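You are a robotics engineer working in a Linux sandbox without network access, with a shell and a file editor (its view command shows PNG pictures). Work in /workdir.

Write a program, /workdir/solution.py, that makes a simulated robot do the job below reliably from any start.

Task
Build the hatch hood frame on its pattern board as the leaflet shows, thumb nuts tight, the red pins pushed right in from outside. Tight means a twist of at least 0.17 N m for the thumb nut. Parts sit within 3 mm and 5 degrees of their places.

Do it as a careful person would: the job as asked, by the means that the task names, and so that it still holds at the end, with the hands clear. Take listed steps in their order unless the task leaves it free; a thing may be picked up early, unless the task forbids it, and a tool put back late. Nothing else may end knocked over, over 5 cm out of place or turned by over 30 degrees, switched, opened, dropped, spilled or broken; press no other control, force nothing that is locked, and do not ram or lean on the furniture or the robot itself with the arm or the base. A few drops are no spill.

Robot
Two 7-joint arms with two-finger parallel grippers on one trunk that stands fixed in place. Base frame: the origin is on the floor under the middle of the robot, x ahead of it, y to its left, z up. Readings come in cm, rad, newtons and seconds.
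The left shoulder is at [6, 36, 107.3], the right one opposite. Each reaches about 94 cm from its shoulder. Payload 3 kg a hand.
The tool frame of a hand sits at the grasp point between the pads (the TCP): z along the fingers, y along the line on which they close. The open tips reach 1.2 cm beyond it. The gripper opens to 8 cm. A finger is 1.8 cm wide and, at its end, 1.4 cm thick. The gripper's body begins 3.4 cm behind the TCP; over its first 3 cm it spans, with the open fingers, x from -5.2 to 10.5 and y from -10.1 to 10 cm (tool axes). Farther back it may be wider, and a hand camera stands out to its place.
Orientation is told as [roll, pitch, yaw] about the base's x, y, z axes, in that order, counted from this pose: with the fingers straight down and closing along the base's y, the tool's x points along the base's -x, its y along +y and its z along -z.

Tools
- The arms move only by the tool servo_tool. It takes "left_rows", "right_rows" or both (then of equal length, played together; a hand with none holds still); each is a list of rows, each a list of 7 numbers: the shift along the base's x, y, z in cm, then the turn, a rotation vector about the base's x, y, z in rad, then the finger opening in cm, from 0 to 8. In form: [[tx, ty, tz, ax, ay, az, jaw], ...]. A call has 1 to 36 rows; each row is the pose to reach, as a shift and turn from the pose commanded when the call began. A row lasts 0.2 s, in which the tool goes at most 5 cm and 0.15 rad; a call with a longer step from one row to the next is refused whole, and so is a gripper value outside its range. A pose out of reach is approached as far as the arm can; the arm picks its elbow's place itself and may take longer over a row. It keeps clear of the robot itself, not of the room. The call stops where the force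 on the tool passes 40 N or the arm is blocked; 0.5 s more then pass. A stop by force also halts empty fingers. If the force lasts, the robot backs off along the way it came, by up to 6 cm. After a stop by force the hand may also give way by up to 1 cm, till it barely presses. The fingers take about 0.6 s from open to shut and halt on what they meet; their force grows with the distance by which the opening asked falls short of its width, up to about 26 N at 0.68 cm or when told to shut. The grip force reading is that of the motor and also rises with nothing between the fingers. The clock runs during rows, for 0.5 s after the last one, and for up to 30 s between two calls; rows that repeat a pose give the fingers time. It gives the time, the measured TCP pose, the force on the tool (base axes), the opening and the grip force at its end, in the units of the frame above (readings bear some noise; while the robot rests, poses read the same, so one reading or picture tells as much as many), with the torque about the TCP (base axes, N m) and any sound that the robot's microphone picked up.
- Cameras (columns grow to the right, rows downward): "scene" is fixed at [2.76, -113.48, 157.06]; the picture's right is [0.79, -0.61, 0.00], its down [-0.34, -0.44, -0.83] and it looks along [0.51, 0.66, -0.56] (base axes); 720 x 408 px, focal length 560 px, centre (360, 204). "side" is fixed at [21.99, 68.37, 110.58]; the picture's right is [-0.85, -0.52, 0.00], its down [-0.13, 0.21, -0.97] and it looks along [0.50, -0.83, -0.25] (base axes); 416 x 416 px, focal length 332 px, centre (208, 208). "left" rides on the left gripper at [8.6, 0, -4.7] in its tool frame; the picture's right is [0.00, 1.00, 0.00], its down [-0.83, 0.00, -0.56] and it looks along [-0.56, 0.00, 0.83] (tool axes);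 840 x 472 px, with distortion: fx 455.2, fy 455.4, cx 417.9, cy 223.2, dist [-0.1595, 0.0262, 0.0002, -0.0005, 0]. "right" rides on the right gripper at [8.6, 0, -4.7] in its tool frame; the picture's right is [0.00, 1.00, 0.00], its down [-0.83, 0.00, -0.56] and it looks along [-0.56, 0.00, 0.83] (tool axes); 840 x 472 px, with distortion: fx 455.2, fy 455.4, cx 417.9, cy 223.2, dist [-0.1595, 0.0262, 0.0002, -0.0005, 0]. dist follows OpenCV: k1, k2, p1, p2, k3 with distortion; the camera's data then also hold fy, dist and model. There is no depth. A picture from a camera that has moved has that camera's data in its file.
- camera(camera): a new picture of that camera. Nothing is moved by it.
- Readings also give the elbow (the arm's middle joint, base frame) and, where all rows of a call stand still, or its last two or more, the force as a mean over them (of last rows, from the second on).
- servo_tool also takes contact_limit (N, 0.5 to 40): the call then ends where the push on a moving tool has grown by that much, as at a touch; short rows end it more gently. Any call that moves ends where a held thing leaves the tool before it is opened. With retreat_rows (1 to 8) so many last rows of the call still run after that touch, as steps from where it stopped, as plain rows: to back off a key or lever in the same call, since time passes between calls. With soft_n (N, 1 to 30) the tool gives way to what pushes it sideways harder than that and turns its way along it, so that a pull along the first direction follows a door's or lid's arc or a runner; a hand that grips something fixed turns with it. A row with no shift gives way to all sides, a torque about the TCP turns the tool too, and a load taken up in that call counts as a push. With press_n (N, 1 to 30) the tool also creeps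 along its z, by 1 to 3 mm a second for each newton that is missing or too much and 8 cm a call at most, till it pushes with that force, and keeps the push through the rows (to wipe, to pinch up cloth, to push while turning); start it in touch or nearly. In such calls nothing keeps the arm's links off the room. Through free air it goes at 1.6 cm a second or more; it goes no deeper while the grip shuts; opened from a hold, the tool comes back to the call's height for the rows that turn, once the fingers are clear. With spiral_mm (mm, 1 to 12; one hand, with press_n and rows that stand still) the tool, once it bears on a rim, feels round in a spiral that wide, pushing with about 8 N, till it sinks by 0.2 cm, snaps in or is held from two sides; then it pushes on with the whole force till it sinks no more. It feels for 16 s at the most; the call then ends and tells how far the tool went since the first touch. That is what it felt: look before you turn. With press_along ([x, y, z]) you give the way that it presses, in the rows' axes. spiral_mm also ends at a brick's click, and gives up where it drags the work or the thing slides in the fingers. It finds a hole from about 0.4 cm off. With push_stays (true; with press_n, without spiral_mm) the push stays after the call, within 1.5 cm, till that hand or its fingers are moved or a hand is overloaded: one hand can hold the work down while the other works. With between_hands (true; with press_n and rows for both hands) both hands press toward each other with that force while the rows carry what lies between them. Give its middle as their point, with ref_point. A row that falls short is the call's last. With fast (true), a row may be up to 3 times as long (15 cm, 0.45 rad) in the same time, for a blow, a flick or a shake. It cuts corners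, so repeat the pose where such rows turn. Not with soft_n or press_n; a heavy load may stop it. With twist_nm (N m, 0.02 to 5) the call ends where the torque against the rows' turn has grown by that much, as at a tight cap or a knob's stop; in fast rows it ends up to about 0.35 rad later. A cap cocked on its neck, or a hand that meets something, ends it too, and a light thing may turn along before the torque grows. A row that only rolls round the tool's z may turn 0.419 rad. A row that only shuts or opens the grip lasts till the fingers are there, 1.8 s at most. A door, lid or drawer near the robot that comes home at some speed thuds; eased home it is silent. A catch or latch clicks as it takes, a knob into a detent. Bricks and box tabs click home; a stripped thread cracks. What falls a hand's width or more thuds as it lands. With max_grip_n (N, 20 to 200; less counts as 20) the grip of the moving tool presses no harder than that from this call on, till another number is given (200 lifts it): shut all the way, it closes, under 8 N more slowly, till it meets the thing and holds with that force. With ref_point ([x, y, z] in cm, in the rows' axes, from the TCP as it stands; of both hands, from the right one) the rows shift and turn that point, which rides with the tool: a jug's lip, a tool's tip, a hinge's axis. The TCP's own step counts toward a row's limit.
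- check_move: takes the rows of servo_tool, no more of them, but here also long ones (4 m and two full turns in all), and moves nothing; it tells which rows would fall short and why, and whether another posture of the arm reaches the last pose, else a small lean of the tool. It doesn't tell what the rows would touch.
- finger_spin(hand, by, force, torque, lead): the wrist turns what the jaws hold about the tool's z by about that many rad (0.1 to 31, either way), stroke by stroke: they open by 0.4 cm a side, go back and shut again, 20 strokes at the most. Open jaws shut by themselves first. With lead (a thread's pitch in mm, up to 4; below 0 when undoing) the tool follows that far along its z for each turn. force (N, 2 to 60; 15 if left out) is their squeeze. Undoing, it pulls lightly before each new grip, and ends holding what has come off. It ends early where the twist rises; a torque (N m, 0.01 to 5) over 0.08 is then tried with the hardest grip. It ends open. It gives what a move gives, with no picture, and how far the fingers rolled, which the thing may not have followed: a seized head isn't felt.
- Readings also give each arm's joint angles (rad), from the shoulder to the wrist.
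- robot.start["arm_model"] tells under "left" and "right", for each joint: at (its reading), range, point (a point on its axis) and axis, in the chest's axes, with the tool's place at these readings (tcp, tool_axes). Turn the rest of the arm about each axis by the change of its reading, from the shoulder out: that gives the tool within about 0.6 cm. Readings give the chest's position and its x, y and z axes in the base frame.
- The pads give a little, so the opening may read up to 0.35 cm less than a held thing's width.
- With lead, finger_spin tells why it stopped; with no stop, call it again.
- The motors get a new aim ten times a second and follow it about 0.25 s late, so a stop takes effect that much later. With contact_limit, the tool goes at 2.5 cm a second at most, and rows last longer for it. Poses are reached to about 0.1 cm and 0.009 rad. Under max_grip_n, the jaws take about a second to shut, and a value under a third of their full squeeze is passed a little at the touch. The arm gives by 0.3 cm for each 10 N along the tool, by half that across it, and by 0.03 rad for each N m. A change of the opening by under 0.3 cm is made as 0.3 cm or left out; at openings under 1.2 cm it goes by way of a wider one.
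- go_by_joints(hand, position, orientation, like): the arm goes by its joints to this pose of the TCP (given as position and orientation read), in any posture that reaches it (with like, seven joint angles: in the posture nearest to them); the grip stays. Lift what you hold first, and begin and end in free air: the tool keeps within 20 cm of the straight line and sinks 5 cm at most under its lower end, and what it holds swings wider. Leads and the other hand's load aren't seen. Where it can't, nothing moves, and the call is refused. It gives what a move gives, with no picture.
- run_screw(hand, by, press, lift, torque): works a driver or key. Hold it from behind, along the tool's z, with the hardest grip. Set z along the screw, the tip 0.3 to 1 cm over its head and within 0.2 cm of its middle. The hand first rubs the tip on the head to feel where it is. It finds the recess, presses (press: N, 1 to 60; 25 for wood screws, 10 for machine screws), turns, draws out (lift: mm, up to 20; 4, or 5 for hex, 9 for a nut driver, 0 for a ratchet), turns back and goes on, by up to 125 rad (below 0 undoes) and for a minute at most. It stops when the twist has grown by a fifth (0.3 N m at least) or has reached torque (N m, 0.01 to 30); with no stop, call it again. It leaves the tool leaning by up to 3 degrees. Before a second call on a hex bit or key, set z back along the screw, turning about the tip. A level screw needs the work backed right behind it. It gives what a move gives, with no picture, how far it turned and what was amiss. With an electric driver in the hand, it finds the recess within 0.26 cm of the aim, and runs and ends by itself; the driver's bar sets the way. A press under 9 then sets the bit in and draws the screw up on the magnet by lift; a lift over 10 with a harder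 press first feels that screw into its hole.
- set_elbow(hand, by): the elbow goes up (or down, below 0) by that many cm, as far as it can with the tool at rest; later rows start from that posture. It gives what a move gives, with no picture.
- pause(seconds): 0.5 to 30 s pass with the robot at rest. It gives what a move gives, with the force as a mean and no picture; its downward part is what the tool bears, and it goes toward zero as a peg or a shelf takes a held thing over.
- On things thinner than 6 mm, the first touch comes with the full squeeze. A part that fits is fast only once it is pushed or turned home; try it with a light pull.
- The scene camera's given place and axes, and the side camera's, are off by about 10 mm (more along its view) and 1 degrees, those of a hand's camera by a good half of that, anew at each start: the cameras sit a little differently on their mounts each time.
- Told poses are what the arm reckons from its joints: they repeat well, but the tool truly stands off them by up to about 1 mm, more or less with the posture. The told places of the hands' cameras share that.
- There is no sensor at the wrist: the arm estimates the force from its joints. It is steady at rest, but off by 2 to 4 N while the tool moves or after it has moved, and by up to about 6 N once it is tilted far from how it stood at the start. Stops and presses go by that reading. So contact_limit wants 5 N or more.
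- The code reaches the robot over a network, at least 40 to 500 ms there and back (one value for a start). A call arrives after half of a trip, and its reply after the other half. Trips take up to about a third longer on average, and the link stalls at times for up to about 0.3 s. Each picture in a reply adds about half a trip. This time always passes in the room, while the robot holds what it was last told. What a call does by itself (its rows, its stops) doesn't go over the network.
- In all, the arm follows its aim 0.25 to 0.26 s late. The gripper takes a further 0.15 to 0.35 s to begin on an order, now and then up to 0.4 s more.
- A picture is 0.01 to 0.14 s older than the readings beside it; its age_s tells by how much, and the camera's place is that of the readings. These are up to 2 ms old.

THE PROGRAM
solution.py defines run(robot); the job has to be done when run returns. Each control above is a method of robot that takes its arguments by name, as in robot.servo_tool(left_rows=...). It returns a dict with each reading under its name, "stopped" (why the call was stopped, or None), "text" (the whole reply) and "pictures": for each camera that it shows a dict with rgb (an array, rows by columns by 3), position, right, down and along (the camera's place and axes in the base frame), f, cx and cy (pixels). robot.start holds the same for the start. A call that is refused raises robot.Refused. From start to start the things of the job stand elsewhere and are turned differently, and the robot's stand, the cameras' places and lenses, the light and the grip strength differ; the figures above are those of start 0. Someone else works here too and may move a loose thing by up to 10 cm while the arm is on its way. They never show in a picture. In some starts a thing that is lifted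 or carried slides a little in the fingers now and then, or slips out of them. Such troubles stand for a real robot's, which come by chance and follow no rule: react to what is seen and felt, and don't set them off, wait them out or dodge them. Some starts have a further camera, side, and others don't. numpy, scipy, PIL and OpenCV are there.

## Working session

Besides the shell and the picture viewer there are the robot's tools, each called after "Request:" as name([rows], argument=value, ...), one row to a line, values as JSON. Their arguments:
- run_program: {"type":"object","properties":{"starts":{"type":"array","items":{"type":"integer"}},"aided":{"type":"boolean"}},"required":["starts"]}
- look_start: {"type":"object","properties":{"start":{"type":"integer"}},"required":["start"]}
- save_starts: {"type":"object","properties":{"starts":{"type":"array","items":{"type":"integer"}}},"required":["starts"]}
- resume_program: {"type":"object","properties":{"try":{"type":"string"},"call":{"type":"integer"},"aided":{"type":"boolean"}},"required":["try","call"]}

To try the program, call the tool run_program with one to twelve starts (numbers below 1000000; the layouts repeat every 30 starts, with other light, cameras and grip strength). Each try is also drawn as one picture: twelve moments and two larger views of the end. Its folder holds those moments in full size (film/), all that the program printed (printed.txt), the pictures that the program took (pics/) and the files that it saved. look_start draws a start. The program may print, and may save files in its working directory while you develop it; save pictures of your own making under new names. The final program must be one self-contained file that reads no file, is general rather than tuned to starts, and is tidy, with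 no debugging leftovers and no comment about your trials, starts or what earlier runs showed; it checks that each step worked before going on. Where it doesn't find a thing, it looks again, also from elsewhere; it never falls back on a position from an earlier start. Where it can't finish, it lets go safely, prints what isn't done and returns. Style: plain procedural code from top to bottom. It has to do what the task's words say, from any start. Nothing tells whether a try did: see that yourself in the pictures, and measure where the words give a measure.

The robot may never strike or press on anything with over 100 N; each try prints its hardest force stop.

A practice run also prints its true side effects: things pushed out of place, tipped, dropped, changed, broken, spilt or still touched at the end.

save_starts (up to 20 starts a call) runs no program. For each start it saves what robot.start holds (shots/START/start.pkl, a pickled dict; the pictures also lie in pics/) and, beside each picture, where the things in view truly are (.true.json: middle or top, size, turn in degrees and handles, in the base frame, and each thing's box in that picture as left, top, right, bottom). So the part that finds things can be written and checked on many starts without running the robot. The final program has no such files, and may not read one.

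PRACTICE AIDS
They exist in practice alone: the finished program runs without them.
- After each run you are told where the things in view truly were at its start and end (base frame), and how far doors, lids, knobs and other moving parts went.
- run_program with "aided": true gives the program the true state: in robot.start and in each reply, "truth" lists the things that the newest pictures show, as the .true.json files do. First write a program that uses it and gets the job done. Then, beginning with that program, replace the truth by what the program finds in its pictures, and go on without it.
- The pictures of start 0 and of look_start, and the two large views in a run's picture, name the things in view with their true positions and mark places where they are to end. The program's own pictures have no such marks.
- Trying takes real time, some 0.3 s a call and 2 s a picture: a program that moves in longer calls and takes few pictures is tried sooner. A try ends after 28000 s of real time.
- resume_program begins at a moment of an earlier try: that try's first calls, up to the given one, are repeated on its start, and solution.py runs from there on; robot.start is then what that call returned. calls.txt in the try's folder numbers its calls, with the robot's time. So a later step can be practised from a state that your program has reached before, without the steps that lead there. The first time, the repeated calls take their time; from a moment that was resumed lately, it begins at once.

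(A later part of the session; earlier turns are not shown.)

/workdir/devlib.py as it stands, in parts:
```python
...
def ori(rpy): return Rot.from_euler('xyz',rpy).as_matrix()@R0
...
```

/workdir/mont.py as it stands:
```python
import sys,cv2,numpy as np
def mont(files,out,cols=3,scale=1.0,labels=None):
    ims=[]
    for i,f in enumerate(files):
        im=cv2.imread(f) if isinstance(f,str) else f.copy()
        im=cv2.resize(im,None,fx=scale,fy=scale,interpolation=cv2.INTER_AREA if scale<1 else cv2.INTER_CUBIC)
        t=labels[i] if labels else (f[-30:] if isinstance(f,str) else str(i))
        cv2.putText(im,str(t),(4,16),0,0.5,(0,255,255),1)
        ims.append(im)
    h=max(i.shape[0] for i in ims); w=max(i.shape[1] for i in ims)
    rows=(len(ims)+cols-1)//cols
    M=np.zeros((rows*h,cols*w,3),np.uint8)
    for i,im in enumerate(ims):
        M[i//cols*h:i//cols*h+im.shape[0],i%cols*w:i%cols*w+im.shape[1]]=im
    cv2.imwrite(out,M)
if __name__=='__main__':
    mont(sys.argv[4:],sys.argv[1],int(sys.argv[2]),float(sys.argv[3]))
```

View /workdir/tmp/a.jpg

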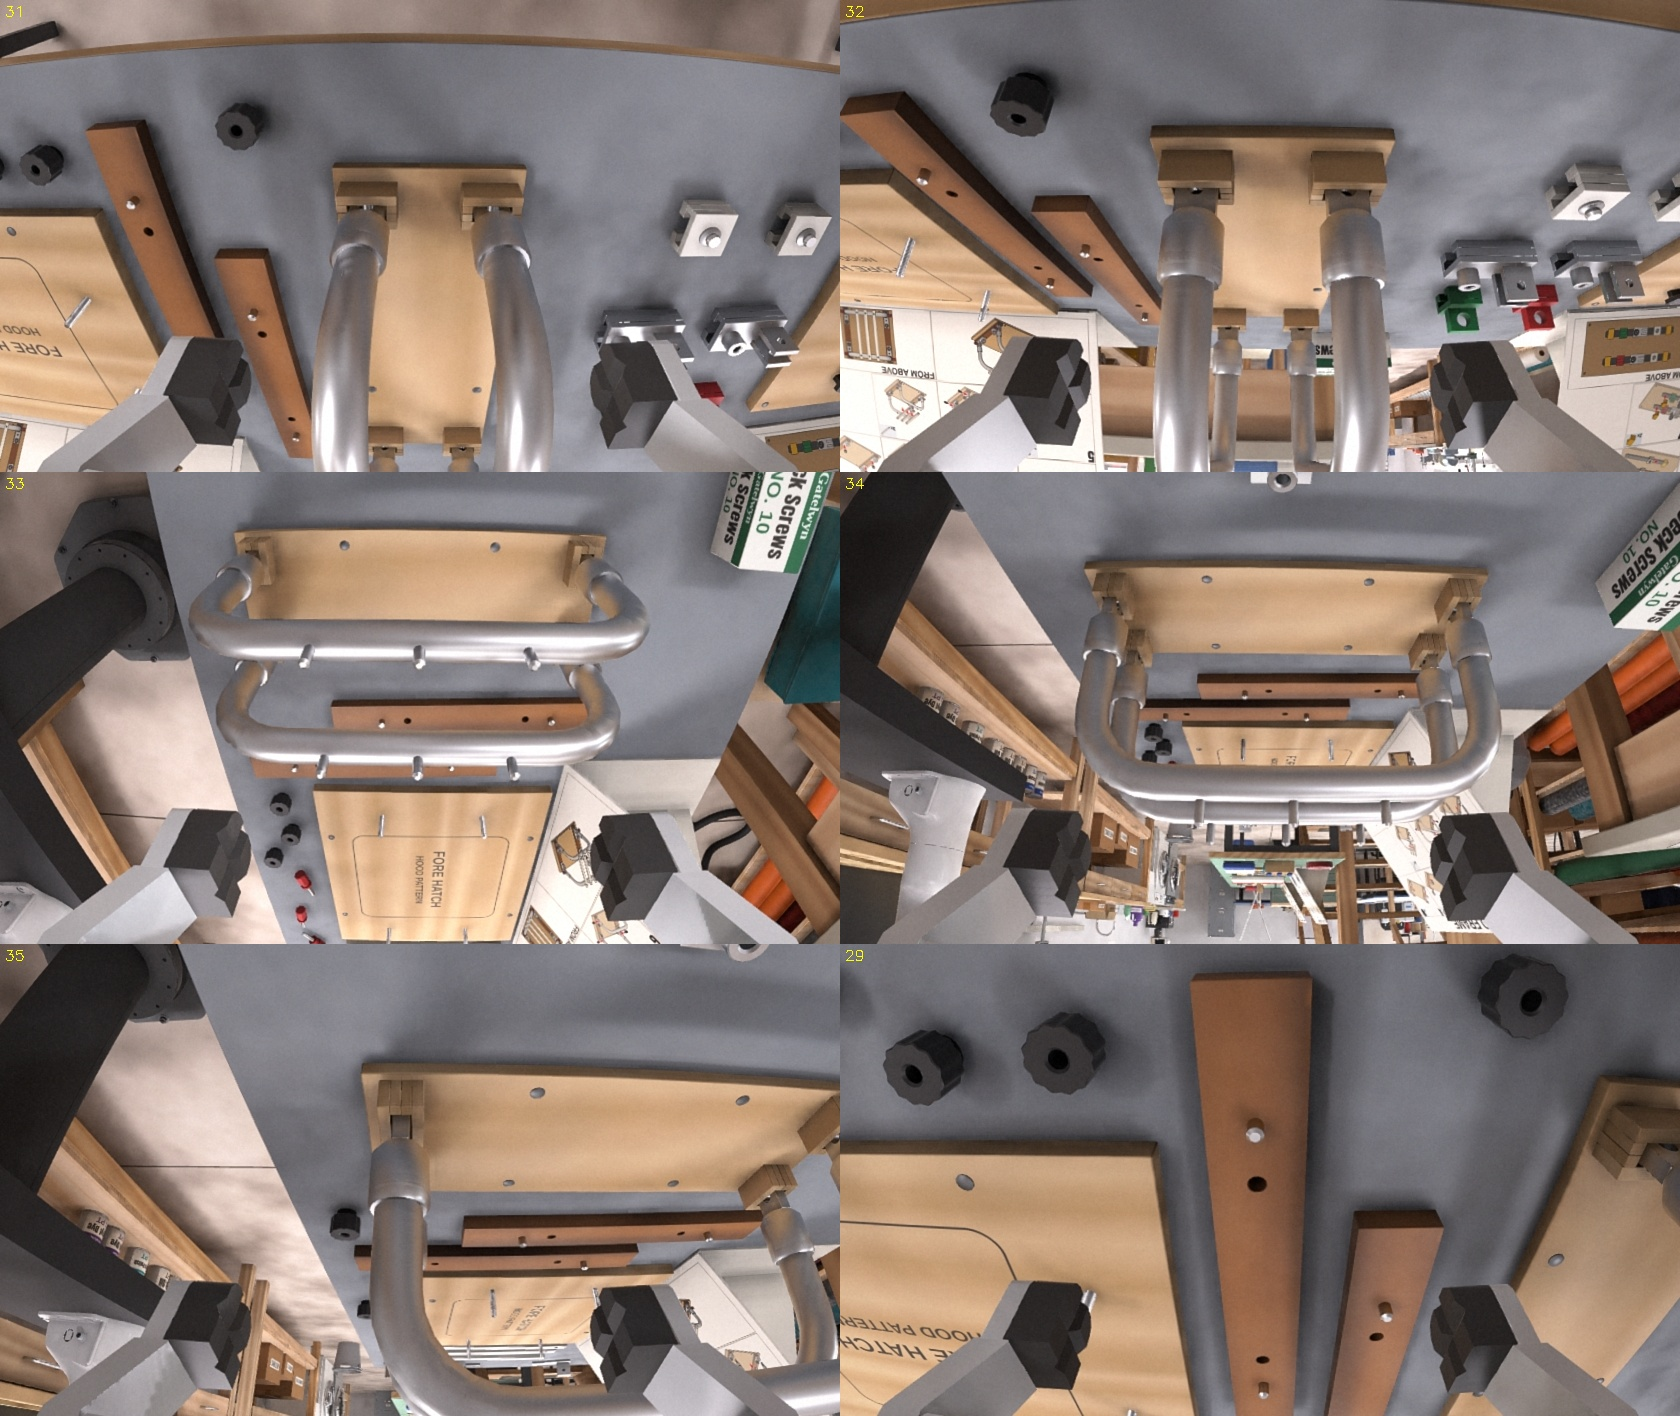

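View /workdir/tmp/b.jpg

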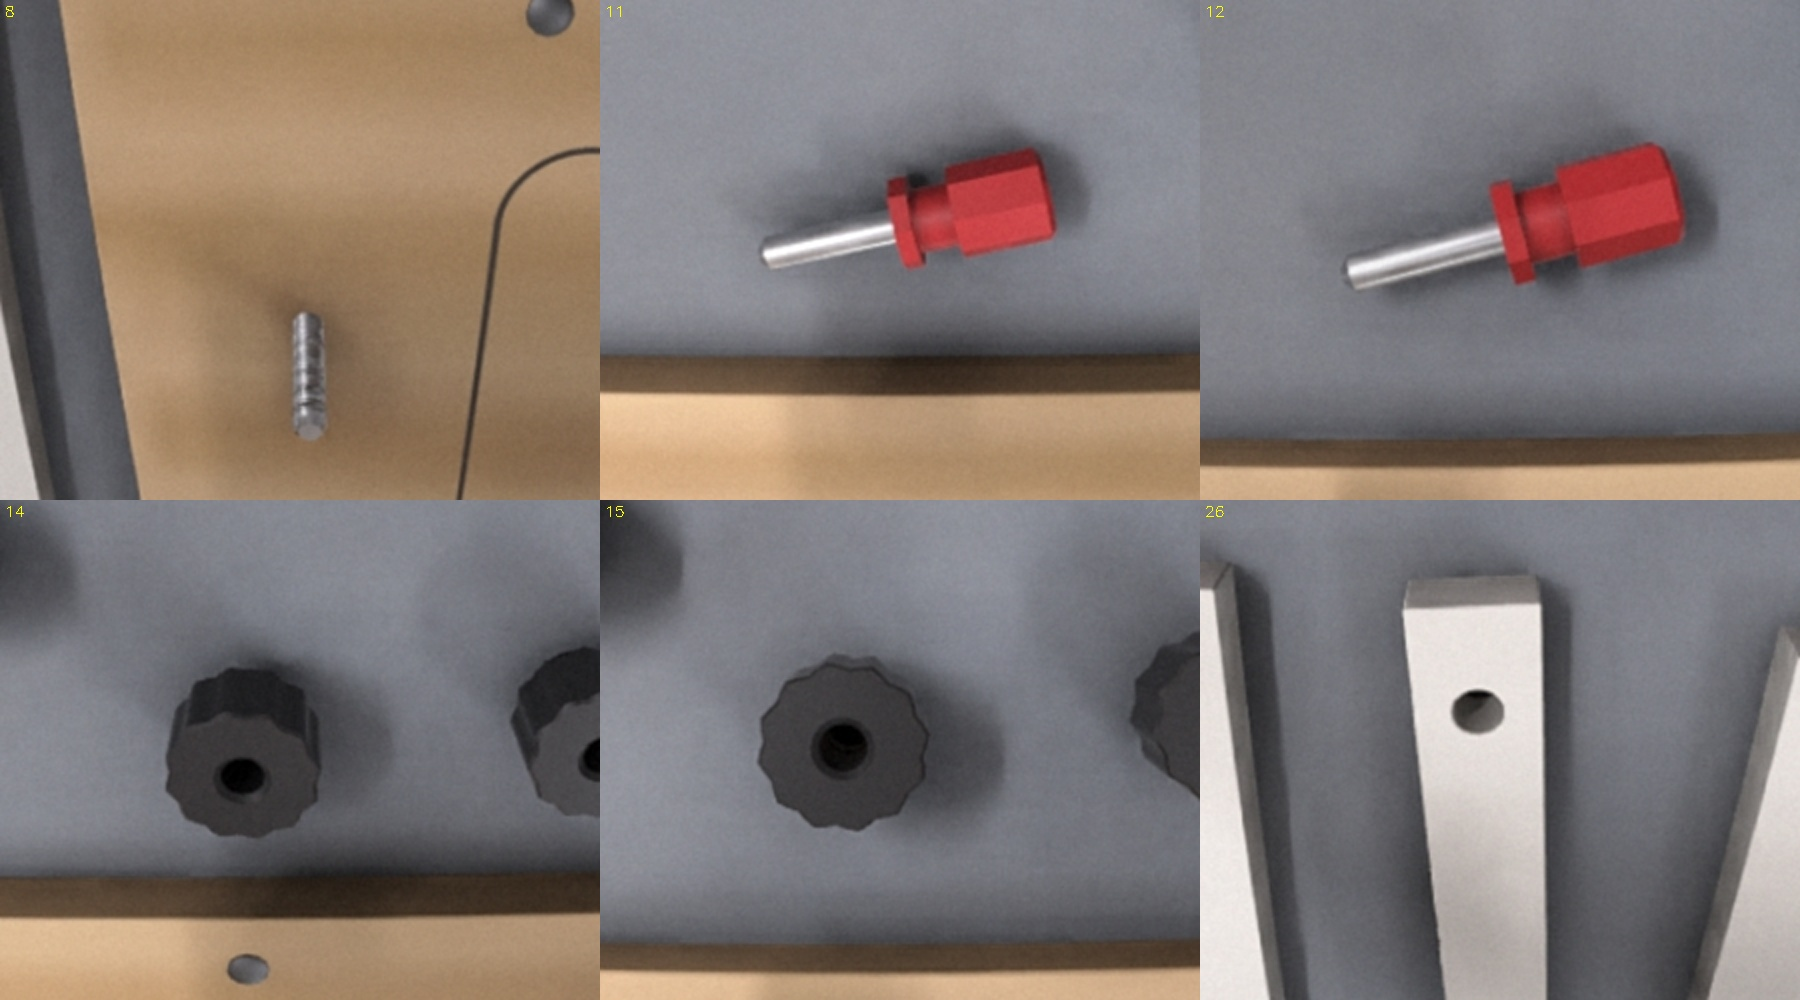

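```bash
cd /workdir; python3 - <<'E'
import pickle,numpy as np
from devlib import *
np.set_printoptions(suppress=True,linewidth=200)
for s in list(range(8))+[16,22]:
    r=pickle.load(open(f'shots/{s}/start.pkl','rb'))
    for h in ['left','right']:
        p=r['pictures'][h]
        R=ori(r[h+'_orientation']); t=np.array(r[h+'_position'])
        print(s,h,(R.T@(p['position']-t)).round(2),(R.T@p['along']).round(4),(R.T@p['right']).round(4),p['f'],p['fy'],p['cx'],p['cy'],p['dist'],p['rgb'].shape, np.round(np.array(r['arm_model'][h]['tcp'])+r['chest position']-t,2))
import re
L=pickle.load(open('runs/004_start0/log.pkl','rb'))
lines=[l for l in open('runs/004_start0/printed.txt')]
E
```

```text
0 left [ 8.66 -0.01 -4.78] [-0.5644 -0.002   0.8255] [0.0006 1.     0.0028] 455.2 455.4 417.9 223.2 [-0.1595  0.0262  0.0002 -0.0005  0.    ] (472, 840, 3) [0.   0.   0.01]
0 right [ 8.53  0.   -4.74] [-0.5643 -0.0016  0.8255] [0.0007 1.     0.0024] 455.2 455.4 417.9 223.2 [-0.1595  0.0262  0.0002 -0.0005  0.    ] (472, 840, 3) [ 0.  0. -0.]
1 left [ 8.61 -0.   -4.84] [-0.5638  0.0005  0.8259] [0.0013 1.     0.0003] 455.2 455.4 417.9 223.2 [-0.1595  0.0262  0.0002 -0.0005  0.    ] (472, 840, 3) [0.01 0.02 0.  ]
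1 right [ 8.54  0.11 -4.74] [-0.563   0.0014  0.8265] [ 0.0018  1.     -0.0004] 455.2 455.4 417.9 223.2 [-0.1595  0.0262  0.0002 -0.0005  0.    ] (472, 840, 3) [0.02 0.03 0.  ]
2 left [ 8.61  0.01 -4.83] [-0.5613 -0.0002  0.8276] [-0.0003  1.      0.0001] 455.2 455.4 417.9 223.2 [-0.1595  0.0262  0.0002 -0.0005  0.    ] (472, 840, 3) [-0.01  0.    0.  ]
2 right [ 8.47  0.   -4.74] [-0.5624 -0.0008  0.8269] [-0.0008  1.      0.0004] 455.2 455.4 417.9 223.2 [-0.1595  0.0262  0.0002 -0.0005  0.    ] (472, 840, 3) [-0.01  0.    0.  ]
3 left [ 8.57 -0.01 -4.84] [-0.5617 -0.0016  0.8274] [-0.0018  1.      0.0008] 455.2 455.4 417.9 223.2 [-0.1595  0.0262  0.0002 -0.0005  0.    ] (472, 840, 3) [0.02 0.02 0.01]
3 right [ 8.61  0.09 -4.76] [-0.5618 -0.0003  0.8273] [-0.0008  1.     -0.0001] 455.2 455.4 417.9 223.2 [-0.1595  0.0262  0.0002 -0.0005  0.    ] (472, 840, 3) [0.02 0.02 0.02]
4 left [ 8.54  0.01 -4.83] [-0.5618  0.0006  0.8273] [-0.0001  1.     -0.0008] 455.2 455.4 417.9 223.2 [-0.1595  0.0262  0.0002 -0.0005  0.    ] (472, 840, 3) [ 0.01 -0.01 -0.01]
4 right [ 8.63 -0.08 -4.73] [-0.5623  0.0008  0.827 ] [ 0.0001  1.     -0.0009] 455.2 455.4 417.9 223.2 [-0.1595  0.0262  0.0002 -0.0005  0.    ] (472, 840, 3) [-0.01 -0.01 -0.01]
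5 left [ 8.61  0.03 -4.79] [-0.5628 -0.0021  0.8267] [-0.0009  1.      0.002 ] 455.2 455.4 417.9 223.2 [-0.1595  0.0262  0.0002 -0.0005  0.    ] (472, 840, 3) [0.   0.02 0.01]
5 right [ 8.53 -0.04 -4.72] [-0.5631 -0.0011  0.8265] [-0.002  1.    -0.   ] 455.2 455.4 417.9 223.2 [-0.1595  0.0262  0.0002 -0.0005  0.    ] (472, 840, 3) [0.   0.02 0.01]
6 left [ 8.65  0.03 -4.76] [-0.561   0.0006  0.8278] [0.0014 1.     0.0002] 455.2 455.4 417.9 223.2 [-0.1595  0.0262  0.0002 -0.0005  0.    ] (472, 840, 3) [ 0.02 -0.01  0.01]
6 right [ 8.56 -0.08 -4.72] [-0.5612  0.0006  0.8276] [0.0011 1.     0.0001] 455.2 455.4 417.9 223.2 [-0.1595  0.0262  0.0002 -0.0005  0.    ] (472, 840, 3) [ 0.02 -0.02 -0.01]
7 left [ 8.59  0.02 -4.79] [-0.5625 -0.001   0.8268] [-0.0015  1.      0.0002] 455.2 455.4 417.9 223.2 [-0.1595  0.0262  0.0002 -0.0005  0.    ] (472, 840, 3) [ 0.01  0.   -0.01]
7 right [ 8.52 -0.02 -4.74] [-0.5618 -0.0001  0.8273] [-0.0006  1.     -0.0003] 455.2 455.4 417.9 223.2 [-0.1595  0.0262  0.0002 -0.0005  0.    ] (472, 840, 3) [ 0.01  0.03 -0.01]
16 left [ 8.58  0.05 -4.83] [-0.5621 -0.0006  0.8271] [0.0002 1.     0.0008] 455.2 455.4 417.9 223.2 [-0.1595  0.0262  0.0002 -0.0005  0.    ] (472, 840, 3) [0.03 0.03 0.  ]
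16 right [ 8.52 -0.08 -4.75] [-0.5624  0.0002  0.8269] [-0.0001  1.     -0.0004] 455.2 455.4 417.9 223.2 [-0.1595  0.0262  0.0002 -0.0005  0.    ] (472, 840, 3) [0.01 0.02 0.  ]
22 left [ 8.56 -0.02 -4.81] [-0.5627  0.0036  0.8267] [ 0.0012  1.     -0.0035] 455.2 455.4 417.9 223.2 [-0.1595  0.0262  0.0002 -0.0005  0.    ] (472, 840, 3) [ 0.01 -0.01 -0.02]
22 right [ 8.67 -0.   -4.75] [-0.5624  0.0023  0.8269] [ 0.0005  1.     -0.0023] 455.2 455.4 417.9 223.2 [-0.1595  0.0262  0.0002 -0.0005  0.    ] (472, 840, 3) [ 0.01  0.01 -0.01]
```

```bash
cd /workdir; cat > vis0.py <<'E'
import numpy as np, cv2, pickle
from scipy.spatial.transform import Rotation as Rot
from scipy.optimize import least_squares
np.set_printoptions(suppress=True,linewidth=200,precision=3)
def se3(v):
    T=np.eye(4); T[:3,:3]=Rot.from_rotvec(v[3:]).as_matrix(); T[:3,3]=v[:3]; return T
def told(p):
    T=np.eye(4); U,_,V=np.linalg.svd(np.stack([p['right'],p['down'],p['along']],1)); T[:3,:3]=U@V; T[:3,3]=p['position']; return T
def proj(p,T,P):
    c=(np.asarray(P,float)-T[:3,3])@T[:3,:3]
    x=c[...,0]/c[...,2]; y=c[...,1]/c[...,2]; r=x*x+y*y
    k1,k2,p1,p2,k3=p.get('dist',np.zeros(5)); g=1+r*(k1+r*(k2+r*k3))
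    return np.stack([p['f']*(x*g+2*p1*x*y+p2*(r+2*x*x))+p['cx'],p.get('fy',p['f'])*(y*g+p1*(r+2*y*y)+2*p2*x*y)+p['cy']],-1)
def rays(p,T,uv):
    K=np.array([[p['f'],0,p['cx']],[0,p.get('fy',p['f']),p['cy']],[0,0,1]])
    n=cv2.undistortPointsIter(np.asarray(uv,float).reshape(-1,1,2),K,np.array(p.get('dist',np.zeros(5))),None,None,(3,50,1e-9)).reshape(-1,2)
    d=np.c_[n,np.ones(len(n))]@T[:3,:3].T
    return d/np.linalg.norm(d,axis=1,keepdims=True)
def hit(p,T,uv,z):
    d=rays(p,T,uv); return T[:3,3]+d*((z-T[2,3])/d[:,2:3])
def plane(p,T,o,a,b,ra,rb,s):
    "rows along a, cols along b"
    A,B=np.meshgrid(np.arange(ra[0],ra[1],1/s),np.arange(rb[0],rb[1],1/s),indexing='ij')
    P=np.array(o,float)+A[...,None]*np.array(a,float)+B[...,None]*np.array(b,float)
    uv=proj(p,T,P).astype(np.float32)
    return cv2.remap(p['rgb'][...,::-1].copy(),uv[...,0],uv[...,1],cv2.INTER_CUBIC)
def grid(im,ra,rb,s,step=1):
    im=im.copy()
    for v in np.arange(np.ceil(ra[0]/step)*step,ra[1],step):
        r=int(round((v-ra[0])*s)); im[r:r+1,::4]=(0,255,0); cv2.putText(im,'%g'%v,(0,r),0,0.4,(0,255,255))
    for v in np.arange(np.ceil(rb[0]/step)*step,rb[1],step):
        r=int(round((v-rb[0])*s)); im[::4,r:r+1]=(0,255,0); cv2.putText(im,'%g'%v,(r,10),0,0.4,(0,255,255))
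    return im
E
cat > ba0.py <<'E'
from vis0 import *
import sys
L=pickle.load(open('runs/004_start0/log.pkl','rb'))
sift=cv2.SIFT_create(3000,contrastThreshold=0.02)
Xs={}
for hand,idx in [('right',list(range(0,28))),('left',list(range(28,36)))]:
    F={}
    for i in idx:
        p=L[i][3]; g=cv2.cvtColor(p['rgb'],cv2.COLOR_RGB2GRAY); m=np.full(g.shape,255,np.uint8); m[330:,:260]=0; m[330:,580:]=0
        k,d=sift.detectAndCompute(g,m); F[i]=(np.array([a.pt for a in k]),d)
    M=[]
    for a in idx:
        for b in idx:
            if b<=a: continue
            mm=cv2.BFMatcher().knnMatch(F[a][1],F[b][1],k=2)
            mm=[m for m,n in mm if m.distance<0.65*n.distance]
            if len(mm)<5: continue
            ua=F[a][0][[m.queryIdx for m in mm]]-0.25; ub=F[b][0][[m.trainIdx for m in mm]]-0.25
            M.append((told(L[a][3]),told(L[b][3]),rays(L[a][3],np.eye(4),ua),rays(L[b][3],np.eye(4),ub),a,b))
    def res(v):
        X=se3(v); out=[]
        for Ta,Tb,ra,rb,a,b in M:
            A=Ta@X;B=Tb@X; da=ra@A[:3,:3].T; db=rb@B[:3,:3].T; t=B[:3,3]-A[:3,3]; t/=np.linalg.norm(t)
            na=np.cross(t,da); nb=np.cross(t,db)
            out.append(455*np.sum(na*db,1)/np.sqrt((na**2).sum(1)+(nb**2).sum(1)))
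        return np.concatenate(out)
    v=np.zeros(6)
    for fs in [5,2,1]:
        v=least_squares(res,v,loss='cauchy',f_scale=fs).x
    r=res(v); print(hand,v,len(r),np.median(abs(r)),np.median(abs(res(0*v))))
    Xs[hand]=v
pickle.dump(Xs,open('tmp/X0.pkl','wb'))
E
python3 ba0.py; python3 - <<'E'
from vis0 import *
L=pickle.load(open('runs/004_start0/log.pkl','rb')); Xs=pickle.load(open('tmp/X0.pkl','rb'))
ra=(57,91);rb=(-35,3);s=25
ims=[plane(L[i][3],told(L[i][3])@se3(Xs['right']),[0,0,75.0],[1,0,0],[0,1,0],ra,rb,s) for i in (0,3,6)]
g=np.stack([cv2.cvtColor(i,cv2.COLOR_BGR2GRAY) for i in ims],-1)
cv2.imwrite('tmp/a.jpg',np.hstack([grid(ims[0],ra,rb,s,2),g]))
E
```

```text
right [ 0.001  0.189  0.785  0.    -0.004  0.008] 10199 1.8057247293019412 4.740421259524519
left [ 0.079  0.603 -0.684  0.001 -0.003 -0.01 ] 331 10.89711722655155 10.492246700782124
```

View /workdir/tmp/a.jpg

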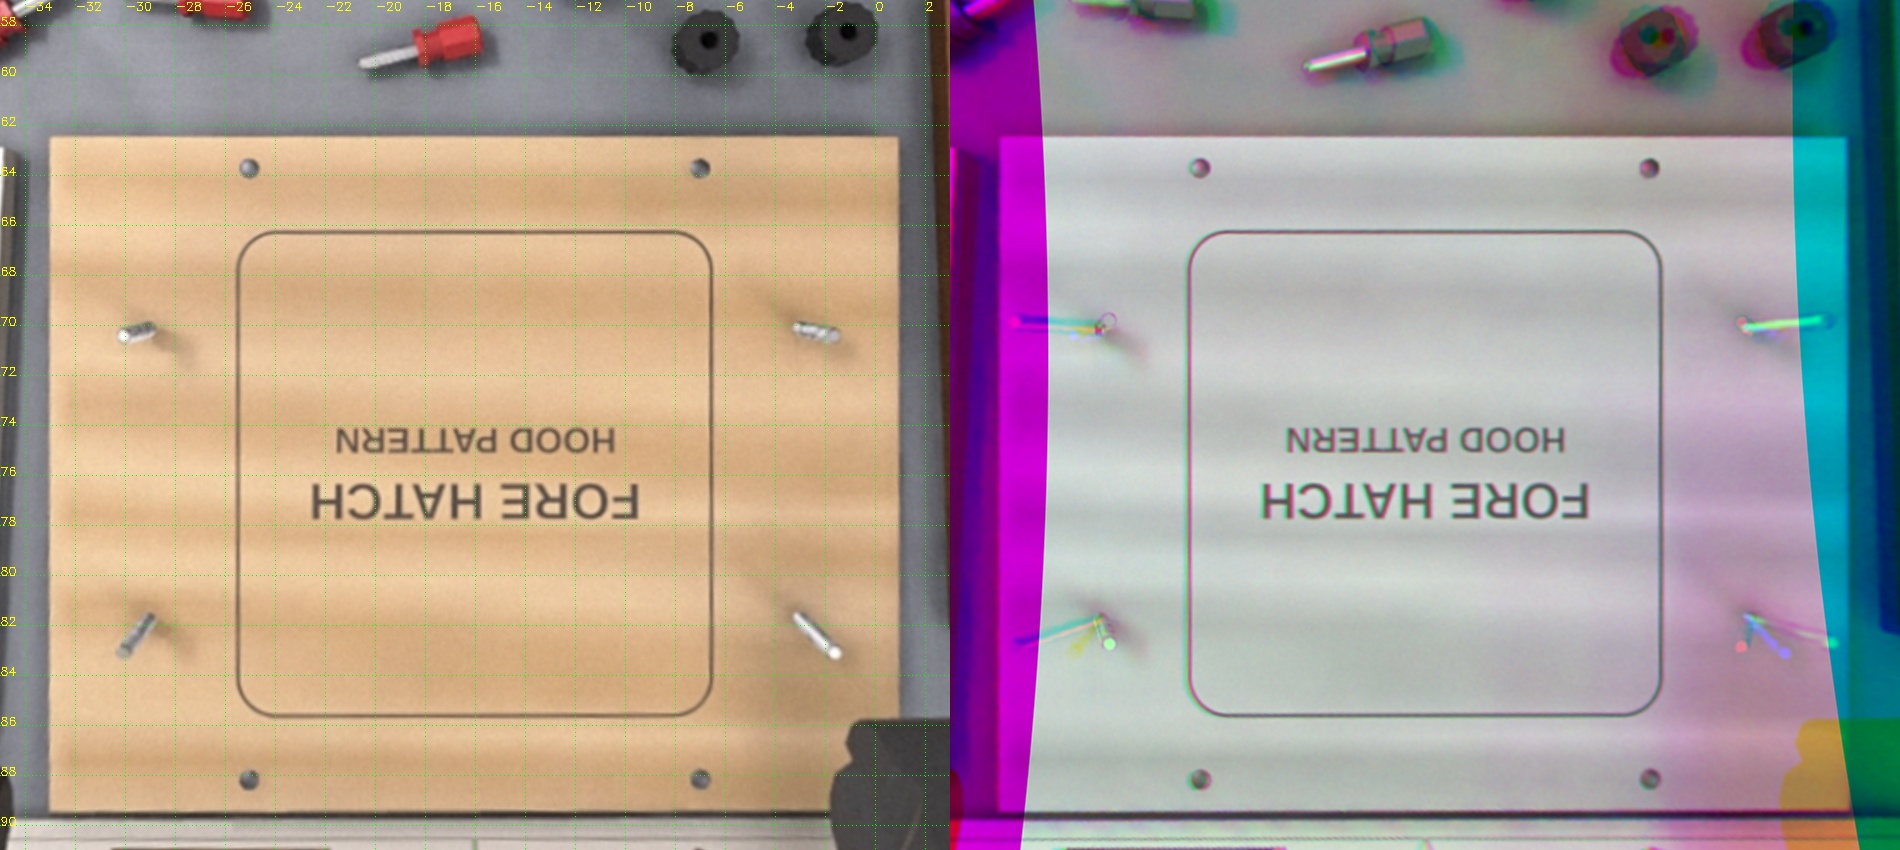

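```bash
cd /workdir; cat > fit0.py <<'E'
from vis0 import *
COUNTS={}
def unit(v): return v/np.linalg.norm(v,axis=-1,keepdims=True)
class B:
    def __init__(s,key,step=0.25): s.e=[];s.solids=[];s.key=key;s.n=0;s.step=step
    def edge(s,a,b,n1,n2,kind=0,T=np.eye(4)):
        a=np.array(a,float);b=np.array(b,float); s.n+=1
        c=COUNTS.setdefault((s.key,s.n),max(1,int(np.linalg.norm(b-a)/s.step)))
        t=(np.arange(c)+.5)/c; P=a+t[:,None]*(b-a); R=T[:3,:3]
        s.e.append(np.c_[P@R.T+T[:3,3],np.tile(np.r_[R@unit(b-a),R@n1,R@n2,kind],(c,1))])
    def prism(s,o,z0,z1,T=np.eye(4),rnd=False,ends=(1,1)):
        o=np.array(o,float); nx=np.roll(o,-1,0); d=nx-o; sd=unit(np.c_[d[:,1],-d[:,0],0*d[:,0]]); Z=np.array([0,0,1.])
        pl=np.r_[np.c_[sd,-(sd[:,:2]*o).sum(1)],[[0,0,1,-z1],[0,0,-1,z0]]]
        s.solids.append(pl@np.linalg.inv(T))
        for k in range(len(o)):
            s.edge([*o[k],z0],[*o[k],z1],sd[k-1],sd[k],1 if rnd else 0,T)
            if ends[1]: s.edge([*o[k],z1],[*nx[k],z1],sd[k],Z,0,T)
            if ends[0]: s.edge([*o[k],z0],[*nx[k],z0],sd[k],-Z,0,T)
    def box(s,x0,x1,y0,y1,z0,z1,T=np.eye(4),ends=(1,1)): s.prism([[x0,y0],[x1,y0],[x1,y1],[x0,y1]],z0,z1,T,ends=ends)
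    def frame(s,a,d):
        d=unit(np.array(d,float)); u=unit(np.cross(d,[0,1,0]) if abs(d[1])<.9 else np.cross(d,[1,0,0])); T=np.eye(4);T[:3,:3]=np.c_[u,np.cross(d,u),d];T[:3,3]=a;return T
    def cyl(s,a,b,r,ends=(1,1),n=24):
        a=np.array(a,float);b=np.array(b,float);t=np.arange(n)*2*np.pi/n
        s.prism(r*1.003*np.c_[np.cos(t),np.sin(t)],0,np.linalg.norm(b-a),s.frame(a,b-a),True,ends)
    def ring(s,c,d,r,n=16):
        t=np.arange(n+1)*2*np.pi/n;o=r/np.cos(np.pi/n)*np.c_[np.cos(t),np.sin(t),0*t];T=s.frame(c,d)
        for k in range(n): s.edge(o[k],o[k+1],[0,0,1],[0,0,1],0,T)
    def done(s): s.E=np.concatenate(s.e); return s
def visible(m,eye):
    E=m.E; v=eye-E[:,:3]; a=(v*E[:,6:9]).sum(1)>0; b=(v*E[:,9:12]).sum(1)>0
    ok=np.where(E[:,12]==1,a^b,a|b); i=np.nonzero(ok)[0]; P=E[i,:3]; v=v[i]; keep=np.ones(len(i),bool)
    for pl in m.solids:
        d0=P@pl[:,:3].T+pl[:,3]+0.02; dv=v@pl[:,:3].T+1e-12; t=-d0/dv
        keep&=~(np.maximum(np.where(dv<0,t,0).max(1),0)<np.where(dv>0,t,1).min(1))
    return i[keep]
def prep(p):
    if 'img' not in p: p['img']=cv2.GaussianBlur(p['rgb'].astype(np.float32),(0,0),0.6)
    return p['img']
def search(p,T,E,rad):
    uv=proj(p,T,E[:,:3]); t=unit(proj(p,T,E[:,:3]+0.01*E[:,3:6])-uv); n=np.c_[-t[:,1],t[:,0]]
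    s=np.arange(-rad-2,rad+2.01,0.5); img=prep(p); pr=0
    for k in (-1,0,1):
        q=(uv[:,None]+s[None,:,None]*n[:,None]+k*t[:,None]).astype(np.float32)
        pr=pr+cv2.remap(img,q[...,0],q[...,1],cv2.INTER_CUBIC)/3
    g=np.linalg.norm(pr[:,5:-3]-pr[:,3:-5],axis=2); l=(pr[:,:-8]+pr[:,8:]-2*pr[:,4:-4]).mean(2)
    g=np.where(E[:,12:13]==2,l,g); s=s[4:-4]
    pk=(g[:,1:-1]>=g[:,:-2])&(g[:,1:-1]>g[:,2:]); sc=pk*g[:,1:-1]*np.exp(-0.5*(s[1:-1]/rad/0.7)**2)
    j=sc.argmax(1)+1; i=np.arange(len(j)); a,b,c=g[i,j-1],g[i,j],g[i,j+1]
    off=s[j]+0.25*(a-c)/np.minimum(a-2*b+c,-1e-6)
    ok=(sc.max(1)>5)&(uv[:,0]>6)&(uv[:,0]<833)&(uv[:,1]>6)&(uv[:,1]<465)&~((uv[:,1]>325)&((uv[:,0]<270)|(uv[:,0]>570)))&((E[:,:3]-T[:3,3])@T[:3,2]>1)
    return ok,uv+n*off[:,None],n,np.minimum(b/25,1)
def fit(fn,x0,pics,rads=(8,5,3,2,2),prior=None):
    "fn(x)-> model, list of camera poses in model frame"
    x=np.array(x0,float)
    for rad in rads:
        m,Ts=fn(x); obs=[]
        for p,T in zip(pics,Ts):
            i=visible(m,T[:3,3]); ok,q,n,w=search(p,T,m.E[i],rad); obs.append((i[ok],q[ok],n[ok],w[ok]))
        def res(x):
            m,Ts=fn(x)
            return np.concatenate([((proj(p,T,m.E[i,:3])-q)*n).sum(1) for p,T,(i,q,n,w) in zip(pics,Ts,obs)])
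        W=np.concatenate([o[3] for o in obs]); r=res(x); J=np.stack([(res(x+1e-4*e)-r)/1e-4 for e in np.eye(len(x))],1); d=np.zeros(len(x))
        Pm=np.diag(1/np.array(prior)**2) if prior is not None else 1e-3*np.eye(len(x))
        for it in range(12):
            w=W/(1+((r+J@d)/(0.22*rad))**2); H=J.T@(J*w[:,None])+Pm; d=-np.linalg.solve(H,J.T@(w*r)+Pm@(x-x0))
        x=x+d
    return x,np.median(abs(r+J@d)),len(r)
def draw(p,T,m,zoom=2,pad=15,col=(0,255,0)):
    i=visible(m,T[:3,3]); uv=proj(p,T,m.E[i,:3]); lo=np.maximum(uv.min(0)-pad,0).astype(int); hi=np.minimum(uv.max(0)+pad,[840,472]).astype(int)
    im=cv2.resize(p['rgb'][lo[1]:hi[1],lo[0]:hi[0],::-1],None,fx=zoom,fy=zoom,interpolation=cv2.INTER_CUBIC)
    for u in (uv-lo+.5)*zoom-.5: cv2.circle(im,(int(u[0]*16),int(u[1]*16)),16,col,-1,cv2.LINE_AA,4)
    return im
def board(d,key='board'):
    hx,hy,lx,ly,lr,sx,sy,sh,sr,kx,ky,kr,ox,oy=d
    m=B(key,0.5); m.box(-hx,hx,-hy,hy,-1,0,ends=(0,1)); Z=[0,0,1]
    pts=[]
    for k,(a,b) in enumerate([(1,1),(-1,1),(-1,-1),(1,-1)]):
        for t in np.linspace(0,np.pi/2,5)+k*np.pi/2: pts.append([ox+a*(lx-lr)+lr*np.cos(t),oy+b*(ly-lr)+lr*np.sin(t),0])
        m.step=.2; m.cyl([a*sx,b*sy,0],[a*sx,b*sy,sh],sr,ends=(0,1),n=16); m.ring([a*kx,b*ky,0.02],Z,kr); m.step=.5
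    for k in range(len(pts)): m.edge(pts[k-1],pts[k],Z,Z,2)
    return m.done()
E
cat > t1.py <<'E'
from fit0 import *
L=pickle.load(open('runs/004_start0/log.pkl','rb')); Xs=pickle.load(open('tmp/X0.pkl','rb'))
pics=[L[i][3] for i in range(11)]; G=[told(p) for p in pics]
d0=[13.5,17,9.68,9.5,1.5,5.8,13,3.0,.3,12.25,9,.38,0,0]
def fn(x):
    Bi=np.linalg.inv(se3(np.r_[x[6:9],0,0,x[9]])); return board(x[10:]),[Bi@g@se3(x[:6]) for g in G]
x,e,n=fit(fn,np.r_[Xs['right'],76,-16.05,75,0,d0],pics); print(x,e,n)
m,Ts=fn(x)
for k in range(11):
    v,e,n=fit(lambda v:(m,[Ts[k]@se3(v)]),np.zeros(6),[pics[k]],(4,3,2,2))
    T=Ts[k]@se3(v); D=Ts[k]@np.linalg.inv(T)
    print(k,v,'board seen off by',D[:3,3],Rot.from_matrix(D[:3,:3]).as_rotvec(),round(e,2),n)
Xs['right']=x[:6]; pickle.dump(Xs,open('tmp/X1.pkl','wb'))
from mont import mont
mont([draw(pics[k],Ts[k],m,1.2) for k in (0,3,8,10)],'tmp/a.jpg',2)
E
time python3 t1.py
```

```text
[ -0.084   0.181   0.765   0.     -0.001   0.008  75.915 -16.019  75.084   0.     13.48   16.972   9.661   9.445   1.477   5.817  12.984   3.019   0.168  12.198   8.993   0.394   0.014  -0.003] 0.306097006915466 5103
0 [-0.01   0.028 -0.019  0.001  0.    -0.   ] board seen off by [ 0.01  -0.009 -0.015] [-0.    -0.001 -0.001] 0.13 538
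1 [ 0.032  0.027  0.032  0.001 -0.001  0.   ] board seen off by [-0.023 -0.002  0.026] [ 0.    -0.001  0.001] 0.17 559
2 [ 0.04  -0.122 -0.028 -0.004 -0.001  0.   ] board seen off by [-0.003  0.012 -0.038] [-0.002  0.004  0.001] 0.16 589
3 [ 0.003 -0.106 -0.092 -0.004  0.     0.001] board seen off by [ 0.007  0.026 -0.091] [-0.004 -0.001  0.001] 0.16 545
4 [-0.007  0.003 -0.038 -0.001  0.    -0.   ] board seen off by [-0.012  0.014 -0.043] [-0.     0.001  0.   ] 0.13 544
5 [ 0.067  0.     0.014  0.    -0.002 -0.001] board seen off by [-0.008  0.002  0.016] [ 0.001 -0.001  0.   ] 0.18 592
6 [ 0.204  0.04  -0.02   0.001 -0.006 -0.003] board seen off by [-0.019 -0.011  0.001] [-0.001 -0.006  0.   ] 0.18 540
7 [ 0.043 -0.051  0.02  -0.    -0.    -0.001] board seen off by [ 0.034 -0.022  0.039] [ 0.     0.    -0.001] 0.14 544
8 [ 0.047  0.013  0.066  0.001 -0.003 -0.001] board seen off by [-0.051  0.009  0.096] [ 0.003 -0.001  0.001] 0.12 244
9 [ 0.028 -0.007  0.015 -0.    -0.001  0.   ] board seen off by [-0.021 -0.007  0.029] [0.001 0.    0.001] 0.12 177
10 [-0.04   0.016  0.029  0.001  0.002  0.002] board seen off by [-0.008  0.01   0.068] [-0.003 -0.001  0.001] 0.11 242
real	0m2.524s
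user	0m2.692s
sys	0m0.132s
```

```bash
cd /workdir; python3 - <<'E'
from fit0 import *
from mont import mont
L=pickle.load(open('runs/004_start0/log.pkl','rb')); Xs=pickle.load(open('tmp/X1.pkl','rb')); X=se3(Xs['right'])
a=np.radians(60); u=np.array([np.cos(a),np.sin(a),0]); v=np.array([-np.sin(a),np.cos(a),0]); c=np.array([57.62,-55.15,74.08])
ims=[]
def P(i,o,A,Bv,ra,rb,s=70): ims.append(grid(plane(L[i][3],told(L[i][3])@X,o,A,Bv,ra,rb,s),ra,rb,s))
P(17,c+[0,0,.4],v,u,(-3,3),(-4.6,4.6))
P(17,c+[0,0,3.3],v,u,(-3,3),(-4.6,4.6))
P(19,c+v*.95,[0,0,-1],u,(-5,1),(-4.6,4.6))
P(23,c+v*.95,[0,0,-1],u,(-5,1),(-4.6,4.6))
P(20,c+[0,0,3.3],v,u,(-3,3),(-4.6,4.6))
P(20,c-u*4,[0,0,-1],v,(-5,1),(-4.6,4.6))
mont(ims,'tmp/a.jpg',3)
E
```

```text
(no output)
```

View /workdir/tmp/a.jpg

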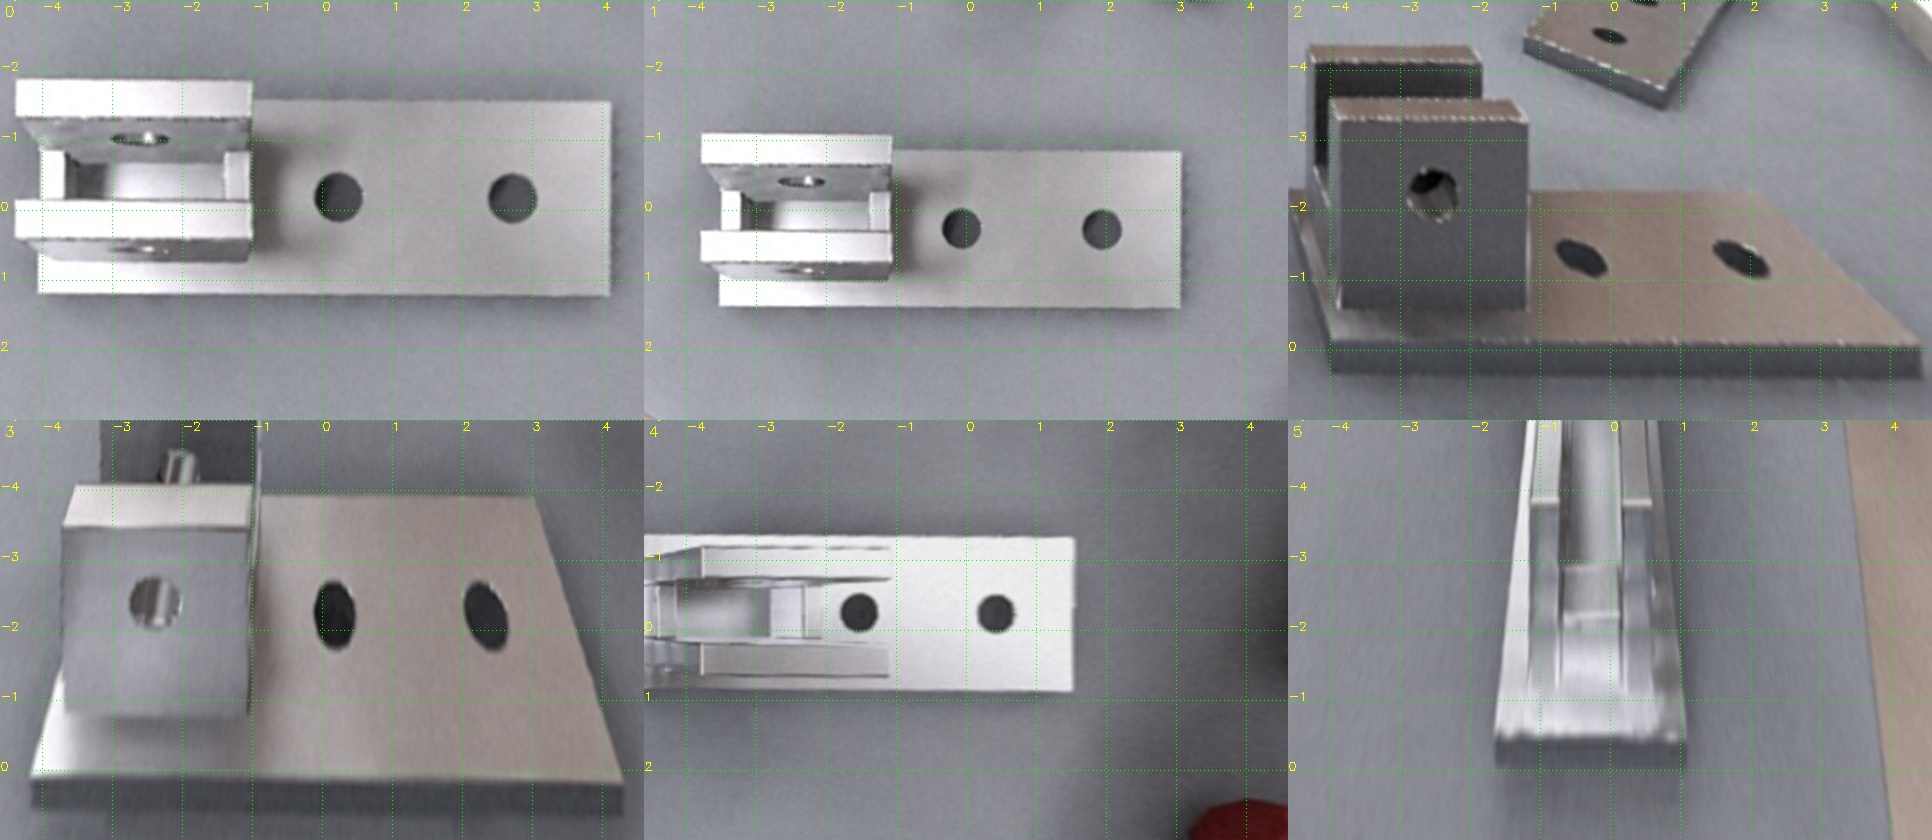

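```bash
cd /workdir; cat >> fit0.py <<'E'
def mount(d):
    hl,hw,t,h1,h2,hr,fc,fl,fi,fo,fh,wl,wh,pz,pr=d
    m=B('mount',0.2); Z=[0,0,1]
    m.box(-hl,hl,-hw,hw,0,t); m.ring([h1,0,t],Z,hr); m.ring([h2,0,t],Z,hr)
    for s in (1,-1):
        m.box(fc-fl,fc+fl,min(s*fi,s*fo),max(s*fi,s*fo),t,fh); m.ring([fc,s*fo,pz],[0,s,0],pr); m.ring([fc,s*fi,pz],[0,-s,0],pr)
        m.box(min(fc+s*wl,fc+s*fl),max(fc+s*wl,fc+s*fl),-fi,fi,t,wh)
    return m.done()
def pin(d):
    tip,sr,c0,c1,nr,h0,h1,R=d
    m=B('pin',0.15); t=np.arange(6)*np.pi/3; hexa=R*np.c_[np.cos(t),np.sin(t)]
    T=np.eye(4); T[:3,:3]=[[0,0,1],[1,0,0],[0,1,0]]
    m.cyl([tip,0,0],[c0,0,0],sr,n=16); m.prism(hexa,c0,c1,T); m.cyl([c1,0,0],[h0,0,0],nr,ends=(0,0)); m.prism(hexa,h0,h1,T)
    return m.done()
def nut(d):
    r,h,z0,r0,hr=d
    m=B('nut',0.15); m.cyl([0,0,z0],[0,0,h],r); m.cyl([0,0,0],[0,0,z0],r0,ends=(1,0)); m.ring([0,0,h],[0,0,1],hr); return m.done()
def batten(d):
    hl,hw,t,hx,hr=d
    m=B('batten',0.3); m.box(-hl,hl,-hw,hw,0,t); m.ring([hx,0,t],[0,0,1],hr); m.ring([-hx,0,t],[0,0,1],hr); return m.done()
def pad(d):
    hl,hw,t,hx,hr,dx,dr,dh=d
    m=B('pad',0.3); m.box(-hl,hl,-hw,hw,0,t); m.step=.1
    for s in (1,-1): m.ring([s*hx,0,t],[0,0,1],hr); m.cyl([s*dx,0,t],[s*dx,0,dh],dr,ends=(0,1),n=16)
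    return m.done()
def fitpart(model,d0,pose,pics,X,rads=(8,5,3,2,2),per=0.04,zp=0.1):
    G=[told(p)@X for p in pics]; n=len(d0)
    def fn(x):
        Bi=np.linalg.inv(se3(np.r_[x[:3],0,0,x[3]])); out=[]
        for k,g in enumerate(G):
            g=g.copy(); g[:3,3]+=x[4+n+3*k:7+n+3*k]; out.append(Bi@g)
        return model(x[4:4+n]),out
    x,e,c=fit(fn,np.r_[pose,d0,np.zeros(3*len(pics))],pics,rads,prior=np.r_[1,1,zp,1,[.3]*n,[per/5]*(3*len(pics))])
    print(model.__name__,x[:4],'dims',x[4:4+n],round(e,2),c)
    return x,fn(x)
E
cat > t2.py <<'E'
from fit0 import *
from mont import mont
L=pickle.load(open('runs/004_start0/log.pkl','rb')); Xs=pickle.load(open('tmp/X1.pkl','rb')); X=se3(Xs['right'])
P=lambda idx:[L[i][3] for i in idx]
ims=[]
def do(model,d0,pose,idx,show,zoom,X=X,**k):
    x,(m,Ts)=fitpart(model,d0,pose,P(idx),X,**k)
    for s in show: ims.append(draw(P(idx)[s],Ts[s],m,zoom)[:450,:620])
do(mount,[4.1,1.4,.4,2.7,.2,.35,-2.5,1.36,.48,.91,3.3,1.0,1.7,2.25,.35],[57.75,-55.25,74.05,np.radians(60)],range(16,25),[1,2],2.3,rads=(5,3,2,2,2))
do(pin,[-2.5,.25,-.2,.1,.5,.9,2.45,.75],[58.7,-18.3,74.72,np.radians(103)],[11,12,10,1],[0,1],3)
do(nut,[1.17,2,.6,.8,.4],[58.9,-6.6,74.05,0],[14,15,10,12,1,3],[0,2],3)
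do(batten,[12.8,1,1.1,11,.35],[74.6,-41.3,74.05,np.radians(2)],[25,26,27,17,18,20,22,8,9],[1],1)
mont(ims,'tmp/a.jpg',4,0.8)
E
time python3 t2.py
```

```text
mount [ 57.821 -55.203  73.962   1.053] dims [ 4.09   1.4    0.485  2.687  0.193  0.341 -2.51   1.363  0.466  0.94   3.259  1.065  1.596  2.174  0.364] 0.32 3195
pin [ 58.795 -18.238  74.793   1.789] dims [-2.497  0.091 -0.134  0.158  0.518  0.855  2.372  0.71 ] 0.36 406
nut [58.71  -6.871 74.007 -0.124] dims [1.171 1.78  0.53  0.872 0.329] 0.39 444
batten [ 74.7   -41.319  73.945   0.035] dims [12.788  0.996  1.048 10.987  0.394] 0.16 1334
real	0m4.481s
user	0m5.122s
sys	0m0.197s
```

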